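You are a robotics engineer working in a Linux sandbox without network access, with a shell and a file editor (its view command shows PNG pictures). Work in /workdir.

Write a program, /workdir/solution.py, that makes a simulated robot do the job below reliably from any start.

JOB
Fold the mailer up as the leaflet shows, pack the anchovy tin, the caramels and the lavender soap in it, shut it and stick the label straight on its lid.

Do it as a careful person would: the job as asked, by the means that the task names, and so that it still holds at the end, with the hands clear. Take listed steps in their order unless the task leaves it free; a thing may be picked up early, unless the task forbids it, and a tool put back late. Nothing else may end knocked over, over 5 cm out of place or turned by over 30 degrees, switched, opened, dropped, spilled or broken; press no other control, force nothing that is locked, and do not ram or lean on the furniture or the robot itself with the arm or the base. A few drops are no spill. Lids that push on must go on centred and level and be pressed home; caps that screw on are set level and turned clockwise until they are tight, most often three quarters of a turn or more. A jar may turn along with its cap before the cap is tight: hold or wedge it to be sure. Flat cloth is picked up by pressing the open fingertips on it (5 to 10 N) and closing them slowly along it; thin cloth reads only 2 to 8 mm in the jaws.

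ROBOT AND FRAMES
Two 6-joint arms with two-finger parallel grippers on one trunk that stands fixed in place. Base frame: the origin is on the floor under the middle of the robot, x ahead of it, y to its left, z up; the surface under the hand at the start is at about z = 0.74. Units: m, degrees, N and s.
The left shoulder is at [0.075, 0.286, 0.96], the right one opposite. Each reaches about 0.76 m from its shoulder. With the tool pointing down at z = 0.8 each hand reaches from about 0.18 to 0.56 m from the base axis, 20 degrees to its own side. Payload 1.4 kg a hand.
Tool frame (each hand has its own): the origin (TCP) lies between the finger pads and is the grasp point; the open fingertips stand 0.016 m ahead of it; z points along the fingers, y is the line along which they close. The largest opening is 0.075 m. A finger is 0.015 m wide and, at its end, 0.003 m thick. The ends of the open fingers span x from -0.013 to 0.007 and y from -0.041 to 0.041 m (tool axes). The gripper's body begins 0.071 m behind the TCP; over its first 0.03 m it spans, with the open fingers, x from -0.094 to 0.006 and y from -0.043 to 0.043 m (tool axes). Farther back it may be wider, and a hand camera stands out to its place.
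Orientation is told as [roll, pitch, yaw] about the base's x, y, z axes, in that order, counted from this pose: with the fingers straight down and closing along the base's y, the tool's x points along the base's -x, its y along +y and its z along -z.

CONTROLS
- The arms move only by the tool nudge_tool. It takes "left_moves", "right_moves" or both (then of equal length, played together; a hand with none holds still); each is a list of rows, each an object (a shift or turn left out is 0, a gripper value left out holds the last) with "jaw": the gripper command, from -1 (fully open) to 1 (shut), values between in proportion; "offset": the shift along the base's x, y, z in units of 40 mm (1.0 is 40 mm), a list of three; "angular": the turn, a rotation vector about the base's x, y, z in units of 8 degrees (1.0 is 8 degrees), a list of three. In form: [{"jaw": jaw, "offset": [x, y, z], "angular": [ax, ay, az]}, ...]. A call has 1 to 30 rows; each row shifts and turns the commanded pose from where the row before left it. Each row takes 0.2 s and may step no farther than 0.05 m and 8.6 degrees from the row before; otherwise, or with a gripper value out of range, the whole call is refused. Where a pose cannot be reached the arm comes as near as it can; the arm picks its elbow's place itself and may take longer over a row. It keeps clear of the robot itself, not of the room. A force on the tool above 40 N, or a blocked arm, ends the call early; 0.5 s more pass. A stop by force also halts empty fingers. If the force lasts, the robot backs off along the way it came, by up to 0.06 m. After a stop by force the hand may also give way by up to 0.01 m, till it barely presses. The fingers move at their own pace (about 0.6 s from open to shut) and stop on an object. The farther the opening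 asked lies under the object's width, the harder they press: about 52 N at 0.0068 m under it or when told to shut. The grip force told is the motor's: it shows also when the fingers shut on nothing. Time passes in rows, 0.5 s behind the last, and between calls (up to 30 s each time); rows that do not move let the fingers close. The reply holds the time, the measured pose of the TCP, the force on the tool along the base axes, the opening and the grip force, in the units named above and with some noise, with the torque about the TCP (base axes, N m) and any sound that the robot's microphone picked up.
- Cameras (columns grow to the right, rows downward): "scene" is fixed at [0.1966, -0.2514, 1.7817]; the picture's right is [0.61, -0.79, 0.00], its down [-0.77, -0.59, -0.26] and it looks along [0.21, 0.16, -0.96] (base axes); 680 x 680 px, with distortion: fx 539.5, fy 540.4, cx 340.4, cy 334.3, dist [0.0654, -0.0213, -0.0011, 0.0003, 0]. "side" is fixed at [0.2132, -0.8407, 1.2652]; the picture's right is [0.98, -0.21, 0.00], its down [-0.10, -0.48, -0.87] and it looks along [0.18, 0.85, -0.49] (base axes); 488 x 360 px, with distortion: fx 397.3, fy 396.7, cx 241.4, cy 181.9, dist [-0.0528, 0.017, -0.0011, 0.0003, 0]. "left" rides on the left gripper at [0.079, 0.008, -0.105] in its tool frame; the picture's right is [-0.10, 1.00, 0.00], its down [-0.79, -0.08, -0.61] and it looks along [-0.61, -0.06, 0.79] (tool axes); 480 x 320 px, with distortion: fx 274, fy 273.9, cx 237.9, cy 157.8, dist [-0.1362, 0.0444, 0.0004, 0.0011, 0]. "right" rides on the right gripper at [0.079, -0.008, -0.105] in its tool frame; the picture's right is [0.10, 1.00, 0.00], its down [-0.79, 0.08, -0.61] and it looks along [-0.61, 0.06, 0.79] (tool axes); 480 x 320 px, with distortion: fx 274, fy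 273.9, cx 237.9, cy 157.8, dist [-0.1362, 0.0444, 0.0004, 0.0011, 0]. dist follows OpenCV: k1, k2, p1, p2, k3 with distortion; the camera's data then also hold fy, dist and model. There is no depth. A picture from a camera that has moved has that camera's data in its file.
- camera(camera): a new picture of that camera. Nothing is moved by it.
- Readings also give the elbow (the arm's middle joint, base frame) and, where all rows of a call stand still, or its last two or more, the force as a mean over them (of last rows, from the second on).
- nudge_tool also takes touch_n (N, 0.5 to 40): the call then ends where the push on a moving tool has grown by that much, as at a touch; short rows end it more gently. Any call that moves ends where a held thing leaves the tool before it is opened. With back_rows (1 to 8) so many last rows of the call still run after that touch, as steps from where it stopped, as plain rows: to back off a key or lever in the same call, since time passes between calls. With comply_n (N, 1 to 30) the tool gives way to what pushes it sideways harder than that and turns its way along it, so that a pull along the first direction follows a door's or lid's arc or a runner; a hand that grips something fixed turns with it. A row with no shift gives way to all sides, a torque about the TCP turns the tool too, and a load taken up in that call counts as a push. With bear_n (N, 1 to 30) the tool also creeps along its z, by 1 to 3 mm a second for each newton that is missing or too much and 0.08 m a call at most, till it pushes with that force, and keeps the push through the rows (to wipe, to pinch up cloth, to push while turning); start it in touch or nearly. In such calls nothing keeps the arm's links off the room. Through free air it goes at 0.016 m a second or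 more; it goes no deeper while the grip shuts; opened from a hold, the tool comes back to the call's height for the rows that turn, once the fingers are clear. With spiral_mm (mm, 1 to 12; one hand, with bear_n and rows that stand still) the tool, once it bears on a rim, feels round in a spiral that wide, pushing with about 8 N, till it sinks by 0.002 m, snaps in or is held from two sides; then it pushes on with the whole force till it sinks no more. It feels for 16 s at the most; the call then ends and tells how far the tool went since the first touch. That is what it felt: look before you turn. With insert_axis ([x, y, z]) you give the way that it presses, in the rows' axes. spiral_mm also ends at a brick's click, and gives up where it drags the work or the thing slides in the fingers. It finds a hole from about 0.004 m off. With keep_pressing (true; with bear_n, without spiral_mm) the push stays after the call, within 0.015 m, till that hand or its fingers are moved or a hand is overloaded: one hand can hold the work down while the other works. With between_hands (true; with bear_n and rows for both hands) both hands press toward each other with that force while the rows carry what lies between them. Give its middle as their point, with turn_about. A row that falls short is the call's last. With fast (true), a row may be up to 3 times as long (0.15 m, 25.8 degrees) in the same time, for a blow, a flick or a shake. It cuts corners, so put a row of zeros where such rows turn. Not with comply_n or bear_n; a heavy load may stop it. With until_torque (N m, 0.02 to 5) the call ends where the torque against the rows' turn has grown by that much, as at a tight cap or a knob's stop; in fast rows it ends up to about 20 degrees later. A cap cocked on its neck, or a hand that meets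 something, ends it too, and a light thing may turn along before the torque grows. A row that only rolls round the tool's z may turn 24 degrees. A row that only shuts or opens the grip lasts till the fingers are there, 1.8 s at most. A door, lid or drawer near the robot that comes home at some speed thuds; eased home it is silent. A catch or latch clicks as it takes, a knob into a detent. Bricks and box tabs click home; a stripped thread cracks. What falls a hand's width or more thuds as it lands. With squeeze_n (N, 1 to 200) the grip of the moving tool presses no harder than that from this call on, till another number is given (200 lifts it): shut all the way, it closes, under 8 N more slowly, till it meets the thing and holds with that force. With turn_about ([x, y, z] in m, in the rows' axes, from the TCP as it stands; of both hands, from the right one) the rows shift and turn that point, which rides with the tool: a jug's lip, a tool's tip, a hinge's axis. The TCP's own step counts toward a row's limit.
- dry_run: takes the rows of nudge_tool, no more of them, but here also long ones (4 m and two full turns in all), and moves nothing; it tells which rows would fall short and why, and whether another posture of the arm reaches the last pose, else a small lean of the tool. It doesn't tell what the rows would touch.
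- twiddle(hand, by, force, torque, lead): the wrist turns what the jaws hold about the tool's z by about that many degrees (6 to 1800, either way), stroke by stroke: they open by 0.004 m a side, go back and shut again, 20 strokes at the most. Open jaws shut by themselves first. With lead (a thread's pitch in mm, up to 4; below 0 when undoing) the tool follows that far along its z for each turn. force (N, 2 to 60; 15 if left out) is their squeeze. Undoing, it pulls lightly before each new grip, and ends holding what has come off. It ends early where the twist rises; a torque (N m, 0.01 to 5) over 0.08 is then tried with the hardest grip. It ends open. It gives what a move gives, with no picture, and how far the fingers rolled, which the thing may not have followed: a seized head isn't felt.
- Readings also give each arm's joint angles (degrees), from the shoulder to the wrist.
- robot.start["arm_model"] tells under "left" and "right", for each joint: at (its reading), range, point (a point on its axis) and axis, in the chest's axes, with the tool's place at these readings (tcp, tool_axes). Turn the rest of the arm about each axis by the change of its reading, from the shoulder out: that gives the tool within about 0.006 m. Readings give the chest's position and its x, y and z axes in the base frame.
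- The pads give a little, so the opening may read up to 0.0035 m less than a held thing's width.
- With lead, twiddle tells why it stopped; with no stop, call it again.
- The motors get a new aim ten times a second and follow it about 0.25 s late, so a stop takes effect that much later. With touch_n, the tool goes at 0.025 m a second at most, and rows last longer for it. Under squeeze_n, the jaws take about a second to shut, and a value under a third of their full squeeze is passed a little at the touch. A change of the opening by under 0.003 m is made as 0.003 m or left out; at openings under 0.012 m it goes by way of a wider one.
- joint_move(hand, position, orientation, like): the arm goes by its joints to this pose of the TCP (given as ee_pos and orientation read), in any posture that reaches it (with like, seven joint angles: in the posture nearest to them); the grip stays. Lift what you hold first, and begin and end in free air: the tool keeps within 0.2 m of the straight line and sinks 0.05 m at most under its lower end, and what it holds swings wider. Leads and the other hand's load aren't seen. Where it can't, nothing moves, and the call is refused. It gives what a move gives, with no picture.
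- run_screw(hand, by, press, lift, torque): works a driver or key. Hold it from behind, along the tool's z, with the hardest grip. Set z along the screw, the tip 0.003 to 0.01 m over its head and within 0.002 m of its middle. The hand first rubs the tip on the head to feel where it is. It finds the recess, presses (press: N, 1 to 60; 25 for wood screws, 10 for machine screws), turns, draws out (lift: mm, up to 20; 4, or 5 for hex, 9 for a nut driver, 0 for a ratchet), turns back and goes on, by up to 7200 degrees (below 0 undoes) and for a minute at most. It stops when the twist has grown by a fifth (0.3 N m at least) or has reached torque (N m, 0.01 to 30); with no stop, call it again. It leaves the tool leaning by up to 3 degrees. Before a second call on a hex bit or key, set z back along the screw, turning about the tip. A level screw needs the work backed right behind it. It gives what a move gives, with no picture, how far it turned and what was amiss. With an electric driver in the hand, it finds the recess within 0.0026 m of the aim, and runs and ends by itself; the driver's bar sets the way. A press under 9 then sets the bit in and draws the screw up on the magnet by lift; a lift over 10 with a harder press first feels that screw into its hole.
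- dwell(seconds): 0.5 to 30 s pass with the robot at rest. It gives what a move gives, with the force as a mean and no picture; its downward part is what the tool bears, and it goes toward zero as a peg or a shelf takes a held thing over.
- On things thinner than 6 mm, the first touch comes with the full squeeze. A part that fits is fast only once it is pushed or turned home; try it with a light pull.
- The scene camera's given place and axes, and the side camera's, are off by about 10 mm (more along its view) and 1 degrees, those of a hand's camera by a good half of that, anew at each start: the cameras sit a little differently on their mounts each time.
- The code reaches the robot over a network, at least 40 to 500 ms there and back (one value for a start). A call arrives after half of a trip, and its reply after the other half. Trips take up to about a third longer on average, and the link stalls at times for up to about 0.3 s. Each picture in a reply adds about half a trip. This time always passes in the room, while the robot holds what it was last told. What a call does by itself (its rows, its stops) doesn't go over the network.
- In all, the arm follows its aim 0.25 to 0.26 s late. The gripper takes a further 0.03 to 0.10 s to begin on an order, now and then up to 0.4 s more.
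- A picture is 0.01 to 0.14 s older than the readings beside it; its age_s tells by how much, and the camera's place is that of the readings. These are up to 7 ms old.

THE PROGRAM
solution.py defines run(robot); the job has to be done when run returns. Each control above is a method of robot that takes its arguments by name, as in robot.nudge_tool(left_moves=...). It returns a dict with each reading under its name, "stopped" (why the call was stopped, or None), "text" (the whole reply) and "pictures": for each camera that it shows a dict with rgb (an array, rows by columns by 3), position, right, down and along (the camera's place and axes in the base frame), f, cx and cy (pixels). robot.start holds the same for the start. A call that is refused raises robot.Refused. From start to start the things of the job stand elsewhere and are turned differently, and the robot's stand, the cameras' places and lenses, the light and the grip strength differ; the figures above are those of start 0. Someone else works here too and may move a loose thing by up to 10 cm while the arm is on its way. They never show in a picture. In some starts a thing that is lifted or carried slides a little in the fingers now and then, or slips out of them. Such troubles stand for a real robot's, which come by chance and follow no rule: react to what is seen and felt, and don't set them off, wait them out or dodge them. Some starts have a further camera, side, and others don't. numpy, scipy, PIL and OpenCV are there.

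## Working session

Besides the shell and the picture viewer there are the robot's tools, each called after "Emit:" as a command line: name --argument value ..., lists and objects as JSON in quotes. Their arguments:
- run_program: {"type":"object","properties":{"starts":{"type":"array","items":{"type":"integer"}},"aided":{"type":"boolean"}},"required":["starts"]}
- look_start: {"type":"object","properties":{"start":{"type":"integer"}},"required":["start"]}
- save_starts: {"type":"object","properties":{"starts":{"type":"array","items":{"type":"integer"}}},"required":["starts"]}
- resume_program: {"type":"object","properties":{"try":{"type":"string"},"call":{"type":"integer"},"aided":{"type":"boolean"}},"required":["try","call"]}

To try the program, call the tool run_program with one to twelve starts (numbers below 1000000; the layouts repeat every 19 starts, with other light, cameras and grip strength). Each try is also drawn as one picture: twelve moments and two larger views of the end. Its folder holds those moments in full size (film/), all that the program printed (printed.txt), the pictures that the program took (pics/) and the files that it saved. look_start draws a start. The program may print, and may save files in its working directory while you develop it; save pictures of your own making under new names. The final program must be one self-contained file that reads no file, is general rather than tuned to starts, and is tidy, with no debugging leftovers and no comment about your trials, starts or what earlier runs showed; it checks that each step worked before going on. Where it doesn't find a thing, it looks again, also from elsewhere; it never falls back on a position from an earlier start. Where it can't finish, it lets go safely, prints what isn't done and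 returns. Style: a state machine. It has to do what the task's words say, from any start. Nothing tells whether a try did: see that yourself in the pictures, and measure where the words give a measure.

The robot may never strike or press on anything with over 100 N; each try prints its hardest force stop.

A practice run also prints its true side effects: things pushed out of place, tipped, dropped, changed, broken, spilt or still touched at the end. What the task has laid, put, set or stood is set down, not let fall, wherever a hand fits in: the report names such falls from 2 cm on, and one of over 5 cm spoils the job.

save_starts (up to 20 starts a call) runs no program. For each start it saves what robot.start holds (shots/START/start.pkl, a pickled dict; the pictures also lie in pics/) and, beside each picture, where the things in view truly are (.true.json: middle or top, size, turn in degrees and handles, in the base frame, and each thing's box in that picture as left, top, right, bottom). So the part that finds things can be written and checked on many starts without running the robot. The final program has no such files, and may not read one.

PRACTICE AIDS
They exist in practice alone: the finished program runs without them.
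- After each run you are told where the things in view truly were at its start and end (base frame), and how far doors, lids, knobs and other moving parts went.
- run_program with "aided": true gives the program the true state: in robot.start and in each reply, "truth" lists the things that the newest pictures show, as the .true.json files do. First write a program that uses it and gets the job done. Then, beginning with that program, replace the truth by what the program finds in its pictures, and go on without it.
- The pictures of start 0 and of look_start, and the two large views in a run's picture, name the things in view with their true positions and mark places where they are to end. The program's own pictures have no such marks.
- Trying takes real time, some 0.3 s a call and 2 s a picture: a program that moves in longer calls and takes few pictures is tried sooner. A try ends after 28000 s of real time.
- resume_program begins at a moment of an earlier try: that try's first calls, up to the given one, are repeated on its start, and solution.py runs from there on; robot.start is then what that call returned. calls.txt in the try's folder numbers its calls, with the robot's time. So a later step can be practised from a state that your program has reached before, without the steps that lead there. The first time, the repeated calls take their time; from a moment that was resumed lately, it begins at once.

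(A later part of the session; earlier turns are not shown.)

View /workdir/runs/098_start1/film.png

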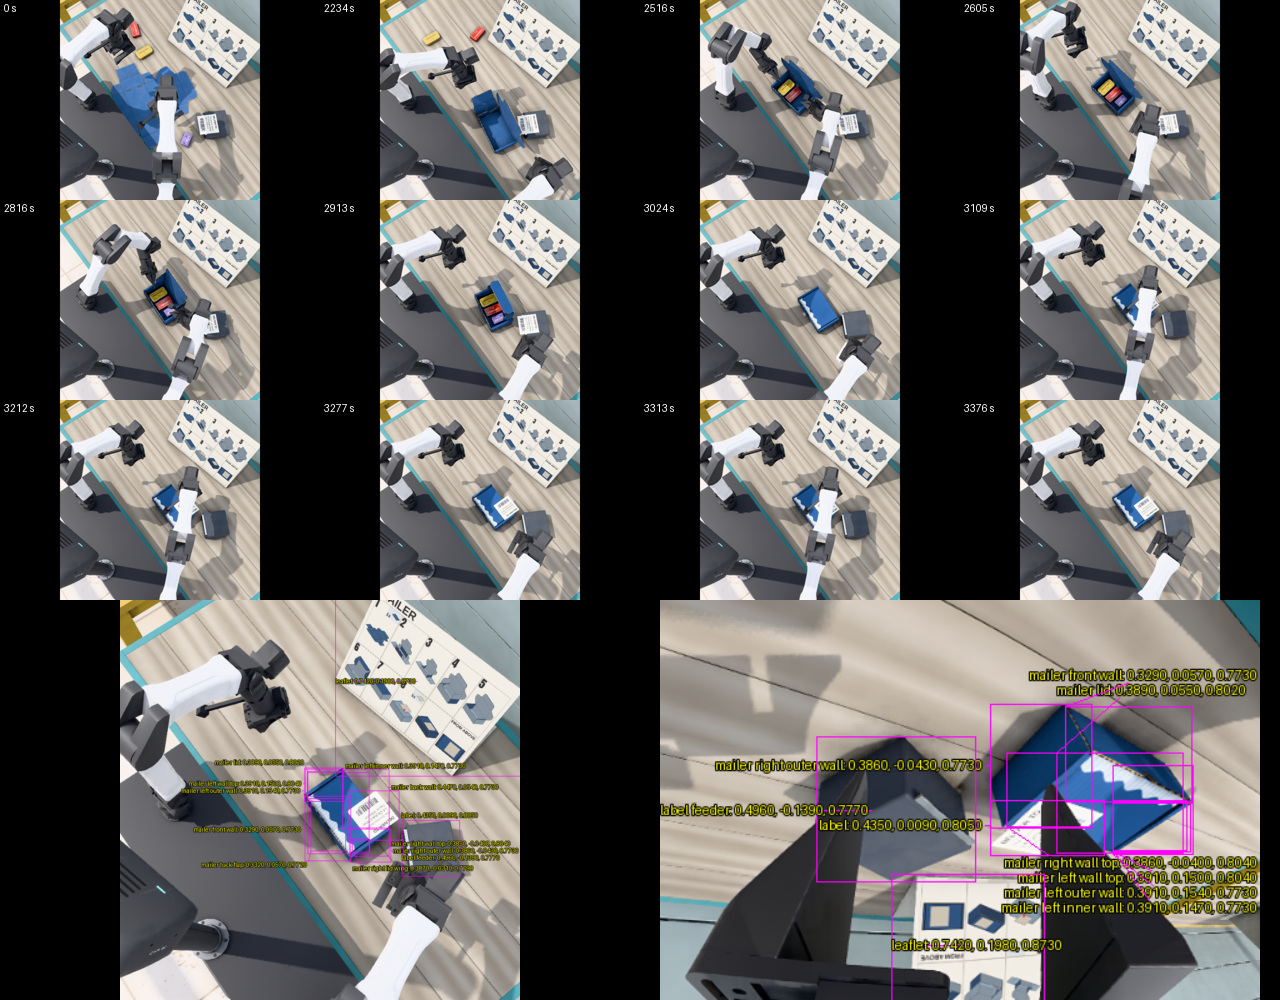

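```bash
cd /workdir; wc -l src/*.py; cat src/e_fold.py
```

```text
   463 src/a_motion.py
    72 src/b_mailer.py
   124 src/c_room.py
   408 src/c_sight.py
   306 src/d_base.py
   436 src/e_fold.py
   176 src/f_pack.py
   197 src/g_lid.py
   278 src/h_plan.py
   164 src/z_job.py
  2624 total


# ---------------------------------------------------------------- folding

def pad(R, facing, opening=0.075):
    """The inner corner of that fingertip whose pad faces the given way."""
    return SPINE - np.array([0, opening / 2, 0]) * np.sign(R[:, 1] @ facing)


def behind_edge(T, edge, R, tip, depth):
    """The tool pose in which a finger lies against an edge of the panel T and reaches behind it."""
    along = R[:, 2] - max(0.0, R[:, 2] @ T[:3, 2]) * T[:3, 2]
    return tip_at(place(T, edge) + depth * unit(along), R, tip)


FLANK = np.array([-0.016, 0, 0.004])  # a point on the fingers' slanting edge
PALM = np.array([0.005, 0, -0.071])  # the edge of the gripper's body, between the fingers


class Folder(Worker):
    """The moves that fold the mailer up. The hand that is named works; the other holds."""

    def __init__(self, hands):
        super().__init__(hands)
        self.locked, self.folds, self.holder = set(), {}, None

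    def hold(self, hand, x, y, R, force=20.0, height=0.1, raised=0.0):
        """Press the mailer down with the shut fingers, at a spot that may be raised by so much till then."""
        self.approach(hand, tip_at([x, y, 0.015 + raised], R), height, SHUT)
        self.holder = hand
        self.go(hand, tip_at([x, y, CARD], R), step=0.005, push=-3 * UP)
        self.press(hand, -force * UP)

    @staticmethod
    def on_side(hand, x, twist, lean=43):
        """The pose in which the shut fingers lie on top of a finished side."""
        return tip_at([x, SIDE[hand] * 0.092, 0.067], rz(-SIDE[hand] * twist) @ sided(hand, 90, 0, -lean), FLANK)

    def hold_side(self, hand, twist=8.0, x=-0.004):
        """Hold the mailer down by a side: on the flat strip, or on the top once it is rolled."""
        if hand not in self.locked:
            return self.hold(hand, -0.008, SIDE[hand] * 0.142, sided(hand, 30, 4, -33), 22)
        self.approach(hand, shifted(self.on_side(hand, x, twist), 0.013 * UP), 0.10, SHUT)
        self.hands[hand].contact, self.holder = FLANK, hand
        self.go(hand, self.on_side(hand, x, twist), step=0.004, push=-2 * UP)
        self.press(hand, -20 * UP, 10)

    def let_go(self, hand, height=0.1):
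        """Ease the push, lift the fingers off, and draw them back along their length if their tips were pressing."""
        arm = self.hands[hand]
        self.press(hand, -2 * UP, 4)
        if arm.contact is FLANK:
            self.hands.go(hand, shifted(arm.goal, 0.03 * UP), step=0.008)
            arm.contact = TIP
            return
        here = arm.pose
        back = -here[:3, 2] / max(0.5, -here[2, 2])
        self.hands.go(hand, shifted(here, 0.012 * UP), step=0.006)
        self.hands.go(hand, shifted(here, 0.012 * UP + (height - 0.012) * back))

    def reach_edge(self, hand, edge, inward, R, force):
        """Set an open finger on the table beside a flat panel and push its pad against the cut edge.

        Gives the height at which the fingertip reads there.
        """
        arm = self.hands[hand]
        arm.contact = tip = pad(R, inward)
        for down in (3.0, 4.5, 6.0):
            self.go(hand, tip_at(edge - 0.011 * inward + 0.008 * UP, R, tip), step=0.008, rest=1, free=True)
            self.go(hand, tip_at(edge - 0.008 * inward, R, tip), step=0.003, push=-3 * UP, rest=1)
            ground = np.clip(place(arm.pose, tip)[2] - TABLE, -0.004, 0.005)
            self.trace("down", hand, tip)
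            self.go(hand, tip_at(edge + ground * UP, R, tip), step=0.002, push=(2 + down / 2) * inward - down * UP)
            self.press(hand, force * inward - down * UP)
            self.trace("edge", hand, tip)
            if place(arm.pose, tip)[2] - TABLE < ground + 0.0006:
                break
            self.press(hand, -1.0 * UP)
        self.press(hand, force * inward + 0.5 * UP)
        return ground

    def swing(self, hand, crease, goal, station, force=0.0, most=10.0, step=6.0, gain=150.0, rows=3):
        """Turn a crease to an angle; station(angle) gives the pose, the way the panel moves and a further push.

        The push that the crease needs is found on the way, from how far the fingertip trails, and is given
        back; None tells that the finger has slipped off the edge against which it pushed.
        """
        arm, start = self.hands[hand], self.angles[crease]
        marks = np.linspace(start, goal, int(abs(goal - start) / step) + 2)
        for last, mark in zip(marks, marks[1:]):
            poses, normals, pushes = zip(*[station(a) for a in np.linspace(last, mark, rows + 1)[1:]])
            self.angles[crease] = mark
            for _ in range(3):
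                self.follow({hand: poses}, pushes={hand: [p + force * n for p, n in zip(pushes, normals)]})
                miss = (place(arm.goal, arm.contact) - place(arm.pose, arm.contact)) @ self.box[:3, :3]
                self.trace(f"swing {mark:.0f} force {force:.1f}", hand, arm.contact)
                if length(pushes[-1]) > 5 and miss @ unit(pushes[-1]) < -0.022:
                    return None
                lag = miss @ normals[-1]
                spent, force = force >= most, np.clip(force + gain * lag, 0.0, most)
                if lag < 0.006 or spent or not gain:
                    break
                poses, normals, pushes = poses[-1:] * 2, normals[-1:] * 2, pushes[-1:] * 2
        return force

    def set_crease(self, hand, crease, station, force, seconds=8.0):
        """Hold a fold till it has set, and ease it back to where it will rest."""
        fold = self.folds[crease] = self.angles[crease]
        self.hands.call("dwell", seconds=seconds)
        self.trace("held", hand, self.hands[hand].contact)
        rest = 0.62 * (fold - 5)
        angles = np.linspace(fold, rest - 4, int((fold - rest) / 6) + 2)[1:]
        poses, normals, _ = zip(*[station(a) for a in angles])
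        self.angles[crease] = rest
        self.follow({hand: poses}, pushes={hand: [n * force * max(0.0, (a - rest) / (fold - rest) - 0.3) for a, n in zip(angles, normals)]})

    def pry(self, hand, crease, station, lift, step):
        """Lift a flat panel by the grip of a pad on its cut edge, so far that it stays a little raised."""
        self.swing(hand, crease, step / 2, station, 0.5, gain=0, rows=7)
        if self.swing(hand, crease, lift, station, 2.0, gain=0, step=2 * step, rows=7) is None:
            station(1.0)
            self.angles[crease] = 1.0
        else:
            self.hands.call("dwell", seconds=3)
            self.swing(hand, crease, 10, station, 0.0, gain=0, step=2 * step, rows=5)

    def leave(self, hand, away, distance=0.04):
        """Move off a panel, and back along the fingers."""
        arm = self.hands[hand]
        off = shifted(arm.goal, self.box[:3, :3] @ away)
        self.hands.go(hand, off, shifted(off, -distance * off[:3, 2]), step=0.015)
        arm.contact = TIP

    # ------------------------------------------------------------ front and back

    def crease_walls(self, hand):
        """Crease the back wall by lifting all that lies before it, and the front wall on the way down."""
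        s, helper = SIDE[hand], OTHER[hand]
        edge, ground = np.array([-0.1208, s * 0.036, 0.0]), 0.0

        def lifted(a):
            return inverse(folded({"back": a})["back"])

        def prying(a):
            T, R = lifted(a), sided(hand, -97, 5, -15)
            return tip_at(place(T, edge) + ground * UP, R, pad(R, AHEAD)), T[:3, 2], 8 * T[:3, 0]

        def resting(a):
            T, R = lifted(a), sided(hand, -92, 24, -24)
            return behind_edge(T, edge, R, pad(R, AHEAD), 0.018), T[:3, 2], T[:3, 0] * np.interp(a, [20, 50], [2.5, 0])

        def on_floor(a):
            return tip_at(place(lifted(a), [0.015, -s * 0.02, CARD + 0.001]), sided(helper, np.interp(a, [10, 35], [-20, -65]), 0, -32))

        bent = self.angles["back"]
        self.approach(hand, shifted(prying(0)[0] if bent < 5 else resting(bent)[0], [-0.012 - 0.0003 * bent, 0, 0.03]), 0.06, OPEN)
        self.hold(helper, 0.092, -s * 0.02, sided(helper, -72, -5, -40), 20, 0.08, 0.0008 * bent * (self.sight.root == "floor"))
        self.sight.root = "back"
        for lift in (38, 42, 44):
            if self.angles["back"] < 5:
                self.angles["back"] = 0.0
                ground = self.reach_edge(hand, edge, AHEAD, prying(0)[0][:3, :3], 8)
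                self.pry(hand, "back", prying, lift, 7)
                self.leave(hand, -0.012 * AHEAD, 0.0)
                self.check({("back",): (0, 24)})
        self.expect(self.angles["back"] >= 5, "the front edge of the blank didn't come up")
        first = self.angles["back"] = max(self.angles["back"] - 1, 7)
        self.go(hand, shifted(resting(first)[0], [-0.02, 0, 0]), step=0.01, rest=1, free=True)
        self.hands[hand].contact = pad(resting(first)[0][:3, :3], AHEAD)
        self.go(hand, resting(first)[0], step=0.004, push=resting(first)[2])
        self.press(helper, -14 * UP)
        force = self.swing(hand, "back", 72, resting, 1.0, most=3, step=8, gain=50, rows=4)
        self.set_crease(hand, "back", resting, force, 6)

        rest = self.angles["back"]
        self.let_go(helper, 0.06)
        self.go(helper, shifted(on_floor(rest), 0.02 * UP), on_floor(rest), step=0.015, rest=1)
        down = np.linspace(rest, 7, 12)
        self.follow({helper: [on_floor(a) for a in down], hand: [resting(a - 1)[0] for a in down]})
        self.trace("tipped", hand, self.hands[hand].contact)
        self.sight.root, self.angles["front"] = "floor", 20.0
        station = self.front_station(hand, 0.036, 3.0, 0.075)
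        pose, normal, push = station(20)
        self.follow({helper: line(on_floor(7), on_floor(0), 0.0012), hand: [pose] * 5}, pushes={helper: -22 * UP, hand: push + 2 * normal})
        self.trace("pressed", hand, self.hands[hand].contact)
        self.swing(hand, "front", 40, station, 2.5, most=8, step=5, gain=150)
        self.press(helper, -15 * UP)
        force = self.swing(hand, "front", 70, station, 2.5, most=5, step=8, gain=100)
        self.set_crease(hand, "front", station, force, 5)
        self.leave(hand, -0.008 * AHEAD, 0.03)
        self.let_go(helper, 0.08)

    @staticmethod
    def front_station(hand, y, along, opening):
        def station(a):
            T = folded({"front": a})["front"]
            R = sided(hand, np.interp(a, [70, 150], [-92, -102]), np.interp(a, [60, 110, 150], [24, 12, 17]), -22)
            edge = [np.interp(a, [110, 150], [-0.1208, -0.114]), SIDE[hand] * y, 0]
            return behind_edge(T, edge, R, pad(R, AHEAD, opening), 0.015), T[:3, 2], T[:3, 0] * np.interp(a, [25, 55], [along, 0])
        return station

    def overfold_front(self, hand, fold):
        """Push the front wall far over, so that it springs back to upright."""
        helper, station = OTHER[hand], self.front_station(hand, 0.06, 1.5, 0.04)
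        self.hold(helper, 0.018, SIDE[helper] * 0.083, sided(helper, 90, 5, -40), 18)
        self.approach(hand, shifted(station(self.angles["front"])[0], [-0.012, 0, 0]), 0.09, jaws_at(0.04))
        self.hands[hand].contact = pad(station(0)[0][:3, :3], AHEAD, 0.04)
        force = self.swing(hand, "front", fold, station, 1.0, most=5, step=10, gain=100)
        self.set_crease(hand, "front", station, force)
        self.leave(hand, -0.012 * AHEAD)
        self.let_go(helper, 0.08)

    def overfold_back(self, hand, fold):
        """Push the back wall over by a wing of the lid, and farther on by the foot of the lid."""
        s, helper = SIDE[hand], OTHER[hand]

        def station(a):
            T = folded({**self.angles, "back": a})["lid"]
            R = sided(hand, 30, np.interp(a, [45, 80], [16, 3]), np.interp(a, [60, 110], [-58, -45]))
            return behind_edge(T, [0.185, s * 0.14, 0], R, SPINE, np.interp(a, [35, 60, 102, 130], [0.016, 0.025, 0.03, 0.08])), T[:3, 2], np.zeros(3)

        if fold < 110:
            self.hold(helper, -0.025, -s * 0.045, sided(helper, -90, 16, -28), 15)
        else:
            self.hold_side(helper)
        self.approach(hand, shifted(station(self.angles["back"] - 6)[0], s * 0.045 * LEFT), 0.05, SHUT)
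        self.go(hand, station(self.angles["back"] - 6)[0], step=0.015, rest=1, free=True)
        self.trace("behind", hand, SPINE)
        self.hands[hand].contact = SPINE
        force = self.swing(hand, "back", fold, station, 0.5, most=5, step=8, gain=80)
        self.set_crease(hand, "back", station, force)
        self.go(hand, tip_at(place(station(self.angles["back"] - 6)[0], TIP) + s * 0.05 * LEFT, sided(hand, 30, 16, -50)))
        self.hands[hand].contact = TIP
        self.let_go(helper, 0.08)

    # ------------------------------------------------------------ ears

    def fold_ear(self, hand, end, fold):
        """Push an ear round low down, where the push hardly moves its wall."""
        s, ear, helper = SIDE[hand], f"{hand} {end} ear", OTHER[hand]
        x, swings = {"front": (-0.075, [(58, 20, -13), (60, 16, -18), (50, 16, -17)]),
                     "back": (0.075, [(40, -12, -30), (52, 12, -31), (62, 20, -29)])}[end]

        def station(a):
            T = folded({**self.angles, ear: a})[ear]
            R = sided(hand, *[np.interp(a, [0, 70, 145], k) for k in zip(*swings)])
            return tip_at(place(T, [x, s * 0.138, -0.005]), R), T[:3, 2], np.zeros(3)

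        self.hold_side(helper)
        self.approach(hand, shifted(station(self.angles[ear] - 18)[0], [0, 0.04 * s, 0.02]), 0.05, SHUT)
        self.go(hand, station(self.angles[ear] - 18)[0], step=0.012, rest=1, free=True)
        force = self.swing(hand, ear, fold, station, 0.7, most=3, step=10, gain=80)
        self.set_crease(hand, ear, station, min(force, 1.2))
        self.leave(hand, -0.012 * station(self.angles[ear])[1], 0.08)
        self.let_go(helper)

    # ------------------------------------------------------------ sides

    def bend_side(self, hand, outer, roll):
        """Take a side strip to be bent so; gives the pose of its inner wall."""
        self.angles.update({hand + " outer": outer, hand + " top": roll / 2, hand + " inner": roll / 2})
        return folded(self.angles)[hand + " inner"]

    def strip_end(self, hand):
        """How high the end of a side strip stands."""
        return place(folded(self.angles)[hand + " inner"], [0, SIDE[hand] * 0.227, 0])[2]

    def pry_side(self, hand):
        """Lift the end of a flat strip by its cut edge, far enough for it to stay a little raised."""
        s, ground = SIDE[hand], 0.0
        edge, inward, R = np.array([-0.014, s * 0.227, 0.0]), -s * LEFT, sided(hand, 4, 21, -5)

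        def prying(a):
            end = place(self.bend_side(hand, 1, 2 * a), edge)
            chord = unit(np.array([edge[0], s * 0.0983, 0]) - end)
            return tip_at(end + ground * UP, R, pad(R, inward)), s * np.cross(chord, AHEAD), chord * np.interp(a, [15, 25], [9, 7])

        self.approach(hand, shifted(prying(0)[0], -0.012 * inward + 0.03 * UP), 0.06, OPEN)
        ground = self.reach_edge(hand, edge, inward, R, 9)
        self.angles[hand + " inner"] = 0.0
        self.pry(hand, hand + " inner", prying, 22, 4.5)
        self.leave(hand, -0.015 * inward, 0.0)
        self.check({(hand + " top", hand + " inner"): (0, 22)})

    def raise_side(self, hand):
        """Get a finger under the raised end of a strip, pinch it, and crease its outer wall."""
        s, arm, helper = SIDE[hand], self.hands[hand], OTHER[hand]
        edge, inward, opening = np.array([-0.005, s * 0.227, 0.0]), -s * LEFT, 0.05

        def under(k):
            T = self.bend_side(hand, outer + k * (18 - outer), roll + k * (24 - roll))
            R = sided(hand, 0, 15, np.interp(k, [0, 1], [-32, -42]))
            depth = min(0.03, (place(T, edge)[2] - 0.003) / -R[2, 2])
            return behind_edge(T, edge, R, pad(R, inward, opening), depth), T[:3, 2], -s * T[:3, 1]

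        def pinched(*bends):
            T = self.bend_side(hand, *bends)
            return tip_at(place(T, [-0.002, s * 0.197, CARD / 2]), T[:3, :3] @ rx(-s * 90) @ aim(0, 20, 0))

        self.hold(helper, 0.025, -s * 0.032, sided(helper, -99, 22, -27), 24)
        for _ in range(3):
            if self.strip_end(hand) < 0.011:
                self.pry_side(hand)
        self.expect(self.strip_end(hand) >= 0.011, f"the end of the {hand} strip didn't come up")
        outer, roll = self.angles[hand + " outer"], self.angles[hand + " top"] + self.angles[hand + " inner"]
        first = under(0)[0]
        if length(place(self.box @ first, TIP) - arm.tip) > 0.07:
            self.approach(hand, shifted(first, -0.025 * inward + 0.02 * UP), 0.06, jaws_at(opening))
        self.go(hand, shifted(first, -0.025 * inward + 0.002 * UP), step=0.01, jaw=jaws_at(opening), rest=1, free=True)
        arm.contact = pad(first[:3, :3], inward, opening)
        self.go(hand, first, step=0.005, push=1.5 * inward)
        self.trace("under", hand, arm.contact)
        for k in (0.33, 0.66, 1.0):
            pose, normal, push = under(k)
            self.go(hand, pose, step=0.006, push=push + 1.2 * normal)
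        arm.contact = TIP
        self.go(hand, pinched(25, 27), step=0.004, jaw=SHUT, squeeze_n=20, rest=4)
        self.trace(f"pinched {arm.opening}", hand)
        for stops in (np.linspace((25, 27), (55, 16), 8), np.linspace((55, 16), (86, 8), 8)):
            self.follow({hand: [pinched(*a) for a in stops[1:]]}, pushes={hand: 1.5 * inward})
        self.hands.call("dwell", seconds=6)
        self.trace("held", hand)
        self.follow({hand: [pinched(*a) for a in np.linspace((86, 8), (50, 16), 8)[1:]]})
        self.hands.grip(hand, jaws_at(0.03), squeeze_n=200)
        self.leave(hand, np.zeros(3), 0.05)
        self.let_go(helper)

    def draw_ears(self, hand, twist):
        """Lay the fingers across the top edges of the ears and draw them to the middle: that pulls their walls upright.

        Walls that lean out put their ears in the way of the sides.
        """
        s, R = SIDE[hand], rz(-SIDE[hand] * twist) @ sided(hand, 90, 0, -46)
        # For each stroke: the push, and its stops as the place ahead and up, the opening and the roll toward the back.
        strokes = [(8, [(-0.046, 0.063, 0.0, 0), (-0.029, 0.059, 0.0, 0)]),
                   (18, [(0.006, 0.065, 0.074, 2), (0.001, 0.058, 0.046, 5), (0.001, 0.057, 0.046, -2)])]

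        def over(x, z, _, roll):
            return tip_at([x, s * 0.101, z], ry(roll) @ R, FLANK)

        for force, stops in strokes[int(self.angles["front"] > 87):]:
            above, jaw = shifted(over(*stops[0]), 0.012 * UP), jaws_at(stops[0][2])
            if self.hands[hand].contact is FLANK:
                self.go(hand, frame(0.012 * UP) @ inverse(self.box) @ self.hands[hand].goal, step=0.004)
                self.go(hand, above, step=0.01, jaw=jaw, rest=2, free=True)
            else:
                self.approach(hand, above, 0.10, jaw)
            self.hands[hand].contact, self.holder = FLANK, hand
            self.go(hand, over(*stops[0]), step=0.004, push=-2 * UP)
            self.press(hand, -0.7 * force * UP)
            for last, stop in zip(stops, stops[1:]):
                path = np.linspace(last, stop, 11 if last is stops[0] else 3)[1:]
                self.follow({hand: [over(*k) for k in path]}, {hand: jaws_at(path[:, 2])}, {hand: -force * UP}, rest=2)
                self.trace("drawn", hand, FLANK)
        self.angles.update(front=89.0, back=88.0)

    def roll_side(self, hand, twist):
        """One open finger turns the inner wall over and down while the other backs the outer wall; then they pinch the side."""
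        s, helper = SIDE[hand], OTHER[hand]
        # For each stop: the place of each fingertip outward and up (mm), the push outward and up (N), their place ahead and their lean.
        stops = [[172, 64, 211, 25, 0, 0, -8, 24], [150, 76, 189, 37, -0.7, 0.3, -8, 24], [122, 85, 161, 46, -1.2, 0.1, -8, 24],
                 [92, 85, 131, 46, -2.2, -1.2, -8, 24], [85, 76, 118, 44, -3, -6, -8, 24], [81, 66, 108, 42, -4, -10, -8, 24],
                 [77, 55, 103, 38, -3, -10, -8, 26], [74, 43, 103, 34, -1, -6, -6, 28], [75, 31, 103, 30, 0, -3, 4, 34]]

        def station(stop):
            lead, trail = np.array([[stop[6], s * stop[0], stop[1]], [stop[6], s * stop[2], stop[3]]]) / 1000
            R = rx(-s * np.degrees(np.arctan2(stop[1] - stop[3], stop[2] - stop[0]))) @ aim(0, stop[7], 0)
            return tip_at((lead + trail) / 2, R), jaws_at(min(0.075, length(lead - trail))), [0, s * stop[4], stop[5]]

        if self.angles[hand + " top"] + self.angles[hand + " inner"] > 70:
            stops[1:5] = [[150, 82, 195, 36, 0, 0, -8, 24], [118, 94, 166, 42, 0, 0, -8, 24], [88, 94, 136, 42, -0.5, 0, -8, 24],
                          [62, 94, 107, 42, -1.5, 0, -8, 24], [72, 78, 106, 42, -3, -4, -8, 24]]
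        (self.hold_side if helper in self.locked else self.draw_ears)(helper, twist)
        first = station(stops[0])[0]
        self.approach(hand, shifted(first, [0, s * 0.035, 0.02]), 0.05, OPEN)
        self.go(hand, first, rest=1, free=True)
        self.hands.heard = ""
        for last, stop in zip(stops, stops[1:]):
            poses, jaws, pushes = zip(*[station(k) for k in np.linspace(last, stop, 5)[1:]])
            self.follow({hand: poses}, {hand: jaws}, {hand: pushes}, squeeze_n=200)
            self.trace(f"rolled {stop[:4]} {self.hands[hand].opening}", hand)
        self.bend_side(hand, 90, 180)
        for squeeze in (10, 15):
            if hand not in self.locked:
                self.lock_side(hand, squeeze)
        self.hands.grip(hand, jaws_at(0.03), squeeze_n=200)
        self.go(hand, *[station(stops[k])[0] for k in (-3, 3, 2)], step=0.012, jaw=jaws_at(0.04))
        self.let_go(helper)
        if hand not in self.locked:
            self.angles.update({hand + " outer": 52.0, hand + " top": 34.0, hand + " inner": 70.0})

    def lock_side(self, hand, squeeze):
        """Tilt the hand that pinches a side till its palm presses on the top, and the tabs click into their slots.

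        A firm pinch brings the tabs over the slots, a light one keeps them there, and the open jaws let them slide home.
        """
        s, arm, helper = SIDE[hand], self.hands[hand], OTHER[hand]
        inward, hold = -s * LEFT, self.hands[helper].push

        def over(z, roll):
            return tip_at([-0.028, s * 0.094, z], rx(s * roll) @ aim(0, 48, 0), PALM)

        self.go(hand, shifted(over(0.081, 0), 0.01 * inward), step=0.004, jaw=jaws_at(0.038), push=-UP, squeeze_n=200)
        arm.contact = PALM
        self.go(hand, shifted(over(0.073, 0), 0.01 * inward), step=0.002, push=-20 * UP, rest=15)
        self.trace(f"pressed 10 {arm.opening} {arm.force}", hand, PALM)
        self.go(hand, shifted(over(0.079, 0), 0.01 * inward), step=0.002, push=-UP)
        self.go(hand, over(0.081, 0), step=0.002, jaw=SHUT, squeeze_n=30, rest=6)
        self.trace(f"pinched {arm.opening}", hand, PALM)
        self.hands.grip(hand, jaws_at(0.016), squeeze_n=200)
        self.go(hand, over(0.080, 4), step=0.002, jaw=SHUT, squeeze_n=squeeze, rest=7)
        self.trace(f"pinched {arm.opening}", hand, PALM)
        try:
            for force in (10, 17, 24):
                self.go(hand, over(0.075, 5), step=0.002, push=force * (0.1 * inward - UP), rest=3)
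                self.trace(f"pressed {force} {arm.opening} {arm.force}", hand, PALM)
                if "click" in self.hands.heard:
                    break
            self.go(hand, over(0.074, 9), step=0.002, push=14 * (0.15 * inward - UP), rest=1)
            for force in (14, 20, 26, 31, 35):
                self.go(hand, over(0.073, 9), step=0.002, push=force * (0.1 * inward - UP), rest=4, jaw=jaws_at(0.016), squeeze_n=200)
                self.trace(f"pressed {force} {arm.opening} {arm.force}", hand, PALM)
                if "click" in self.hands.heard and force > 22:
                    break
        except Overload:
            self.hands.press(helper, hold)
        if "click" in self.hands.heard:
            self.lock(hand)
        self.press(hand, -2 * UP, 6)
        arm.contact = TIP

    def lock(self, side):
        """A side that is locked holds its ears and the front and back walls square."""
        self.locked.add(side)
        self.square |= {"front", "back"} | {f"{side} {part}" for part in ("outer", "top", "inner", "front ear", "back ear")}
        self.angles.update(dict.fromkeys(self.square, 90.0))
```

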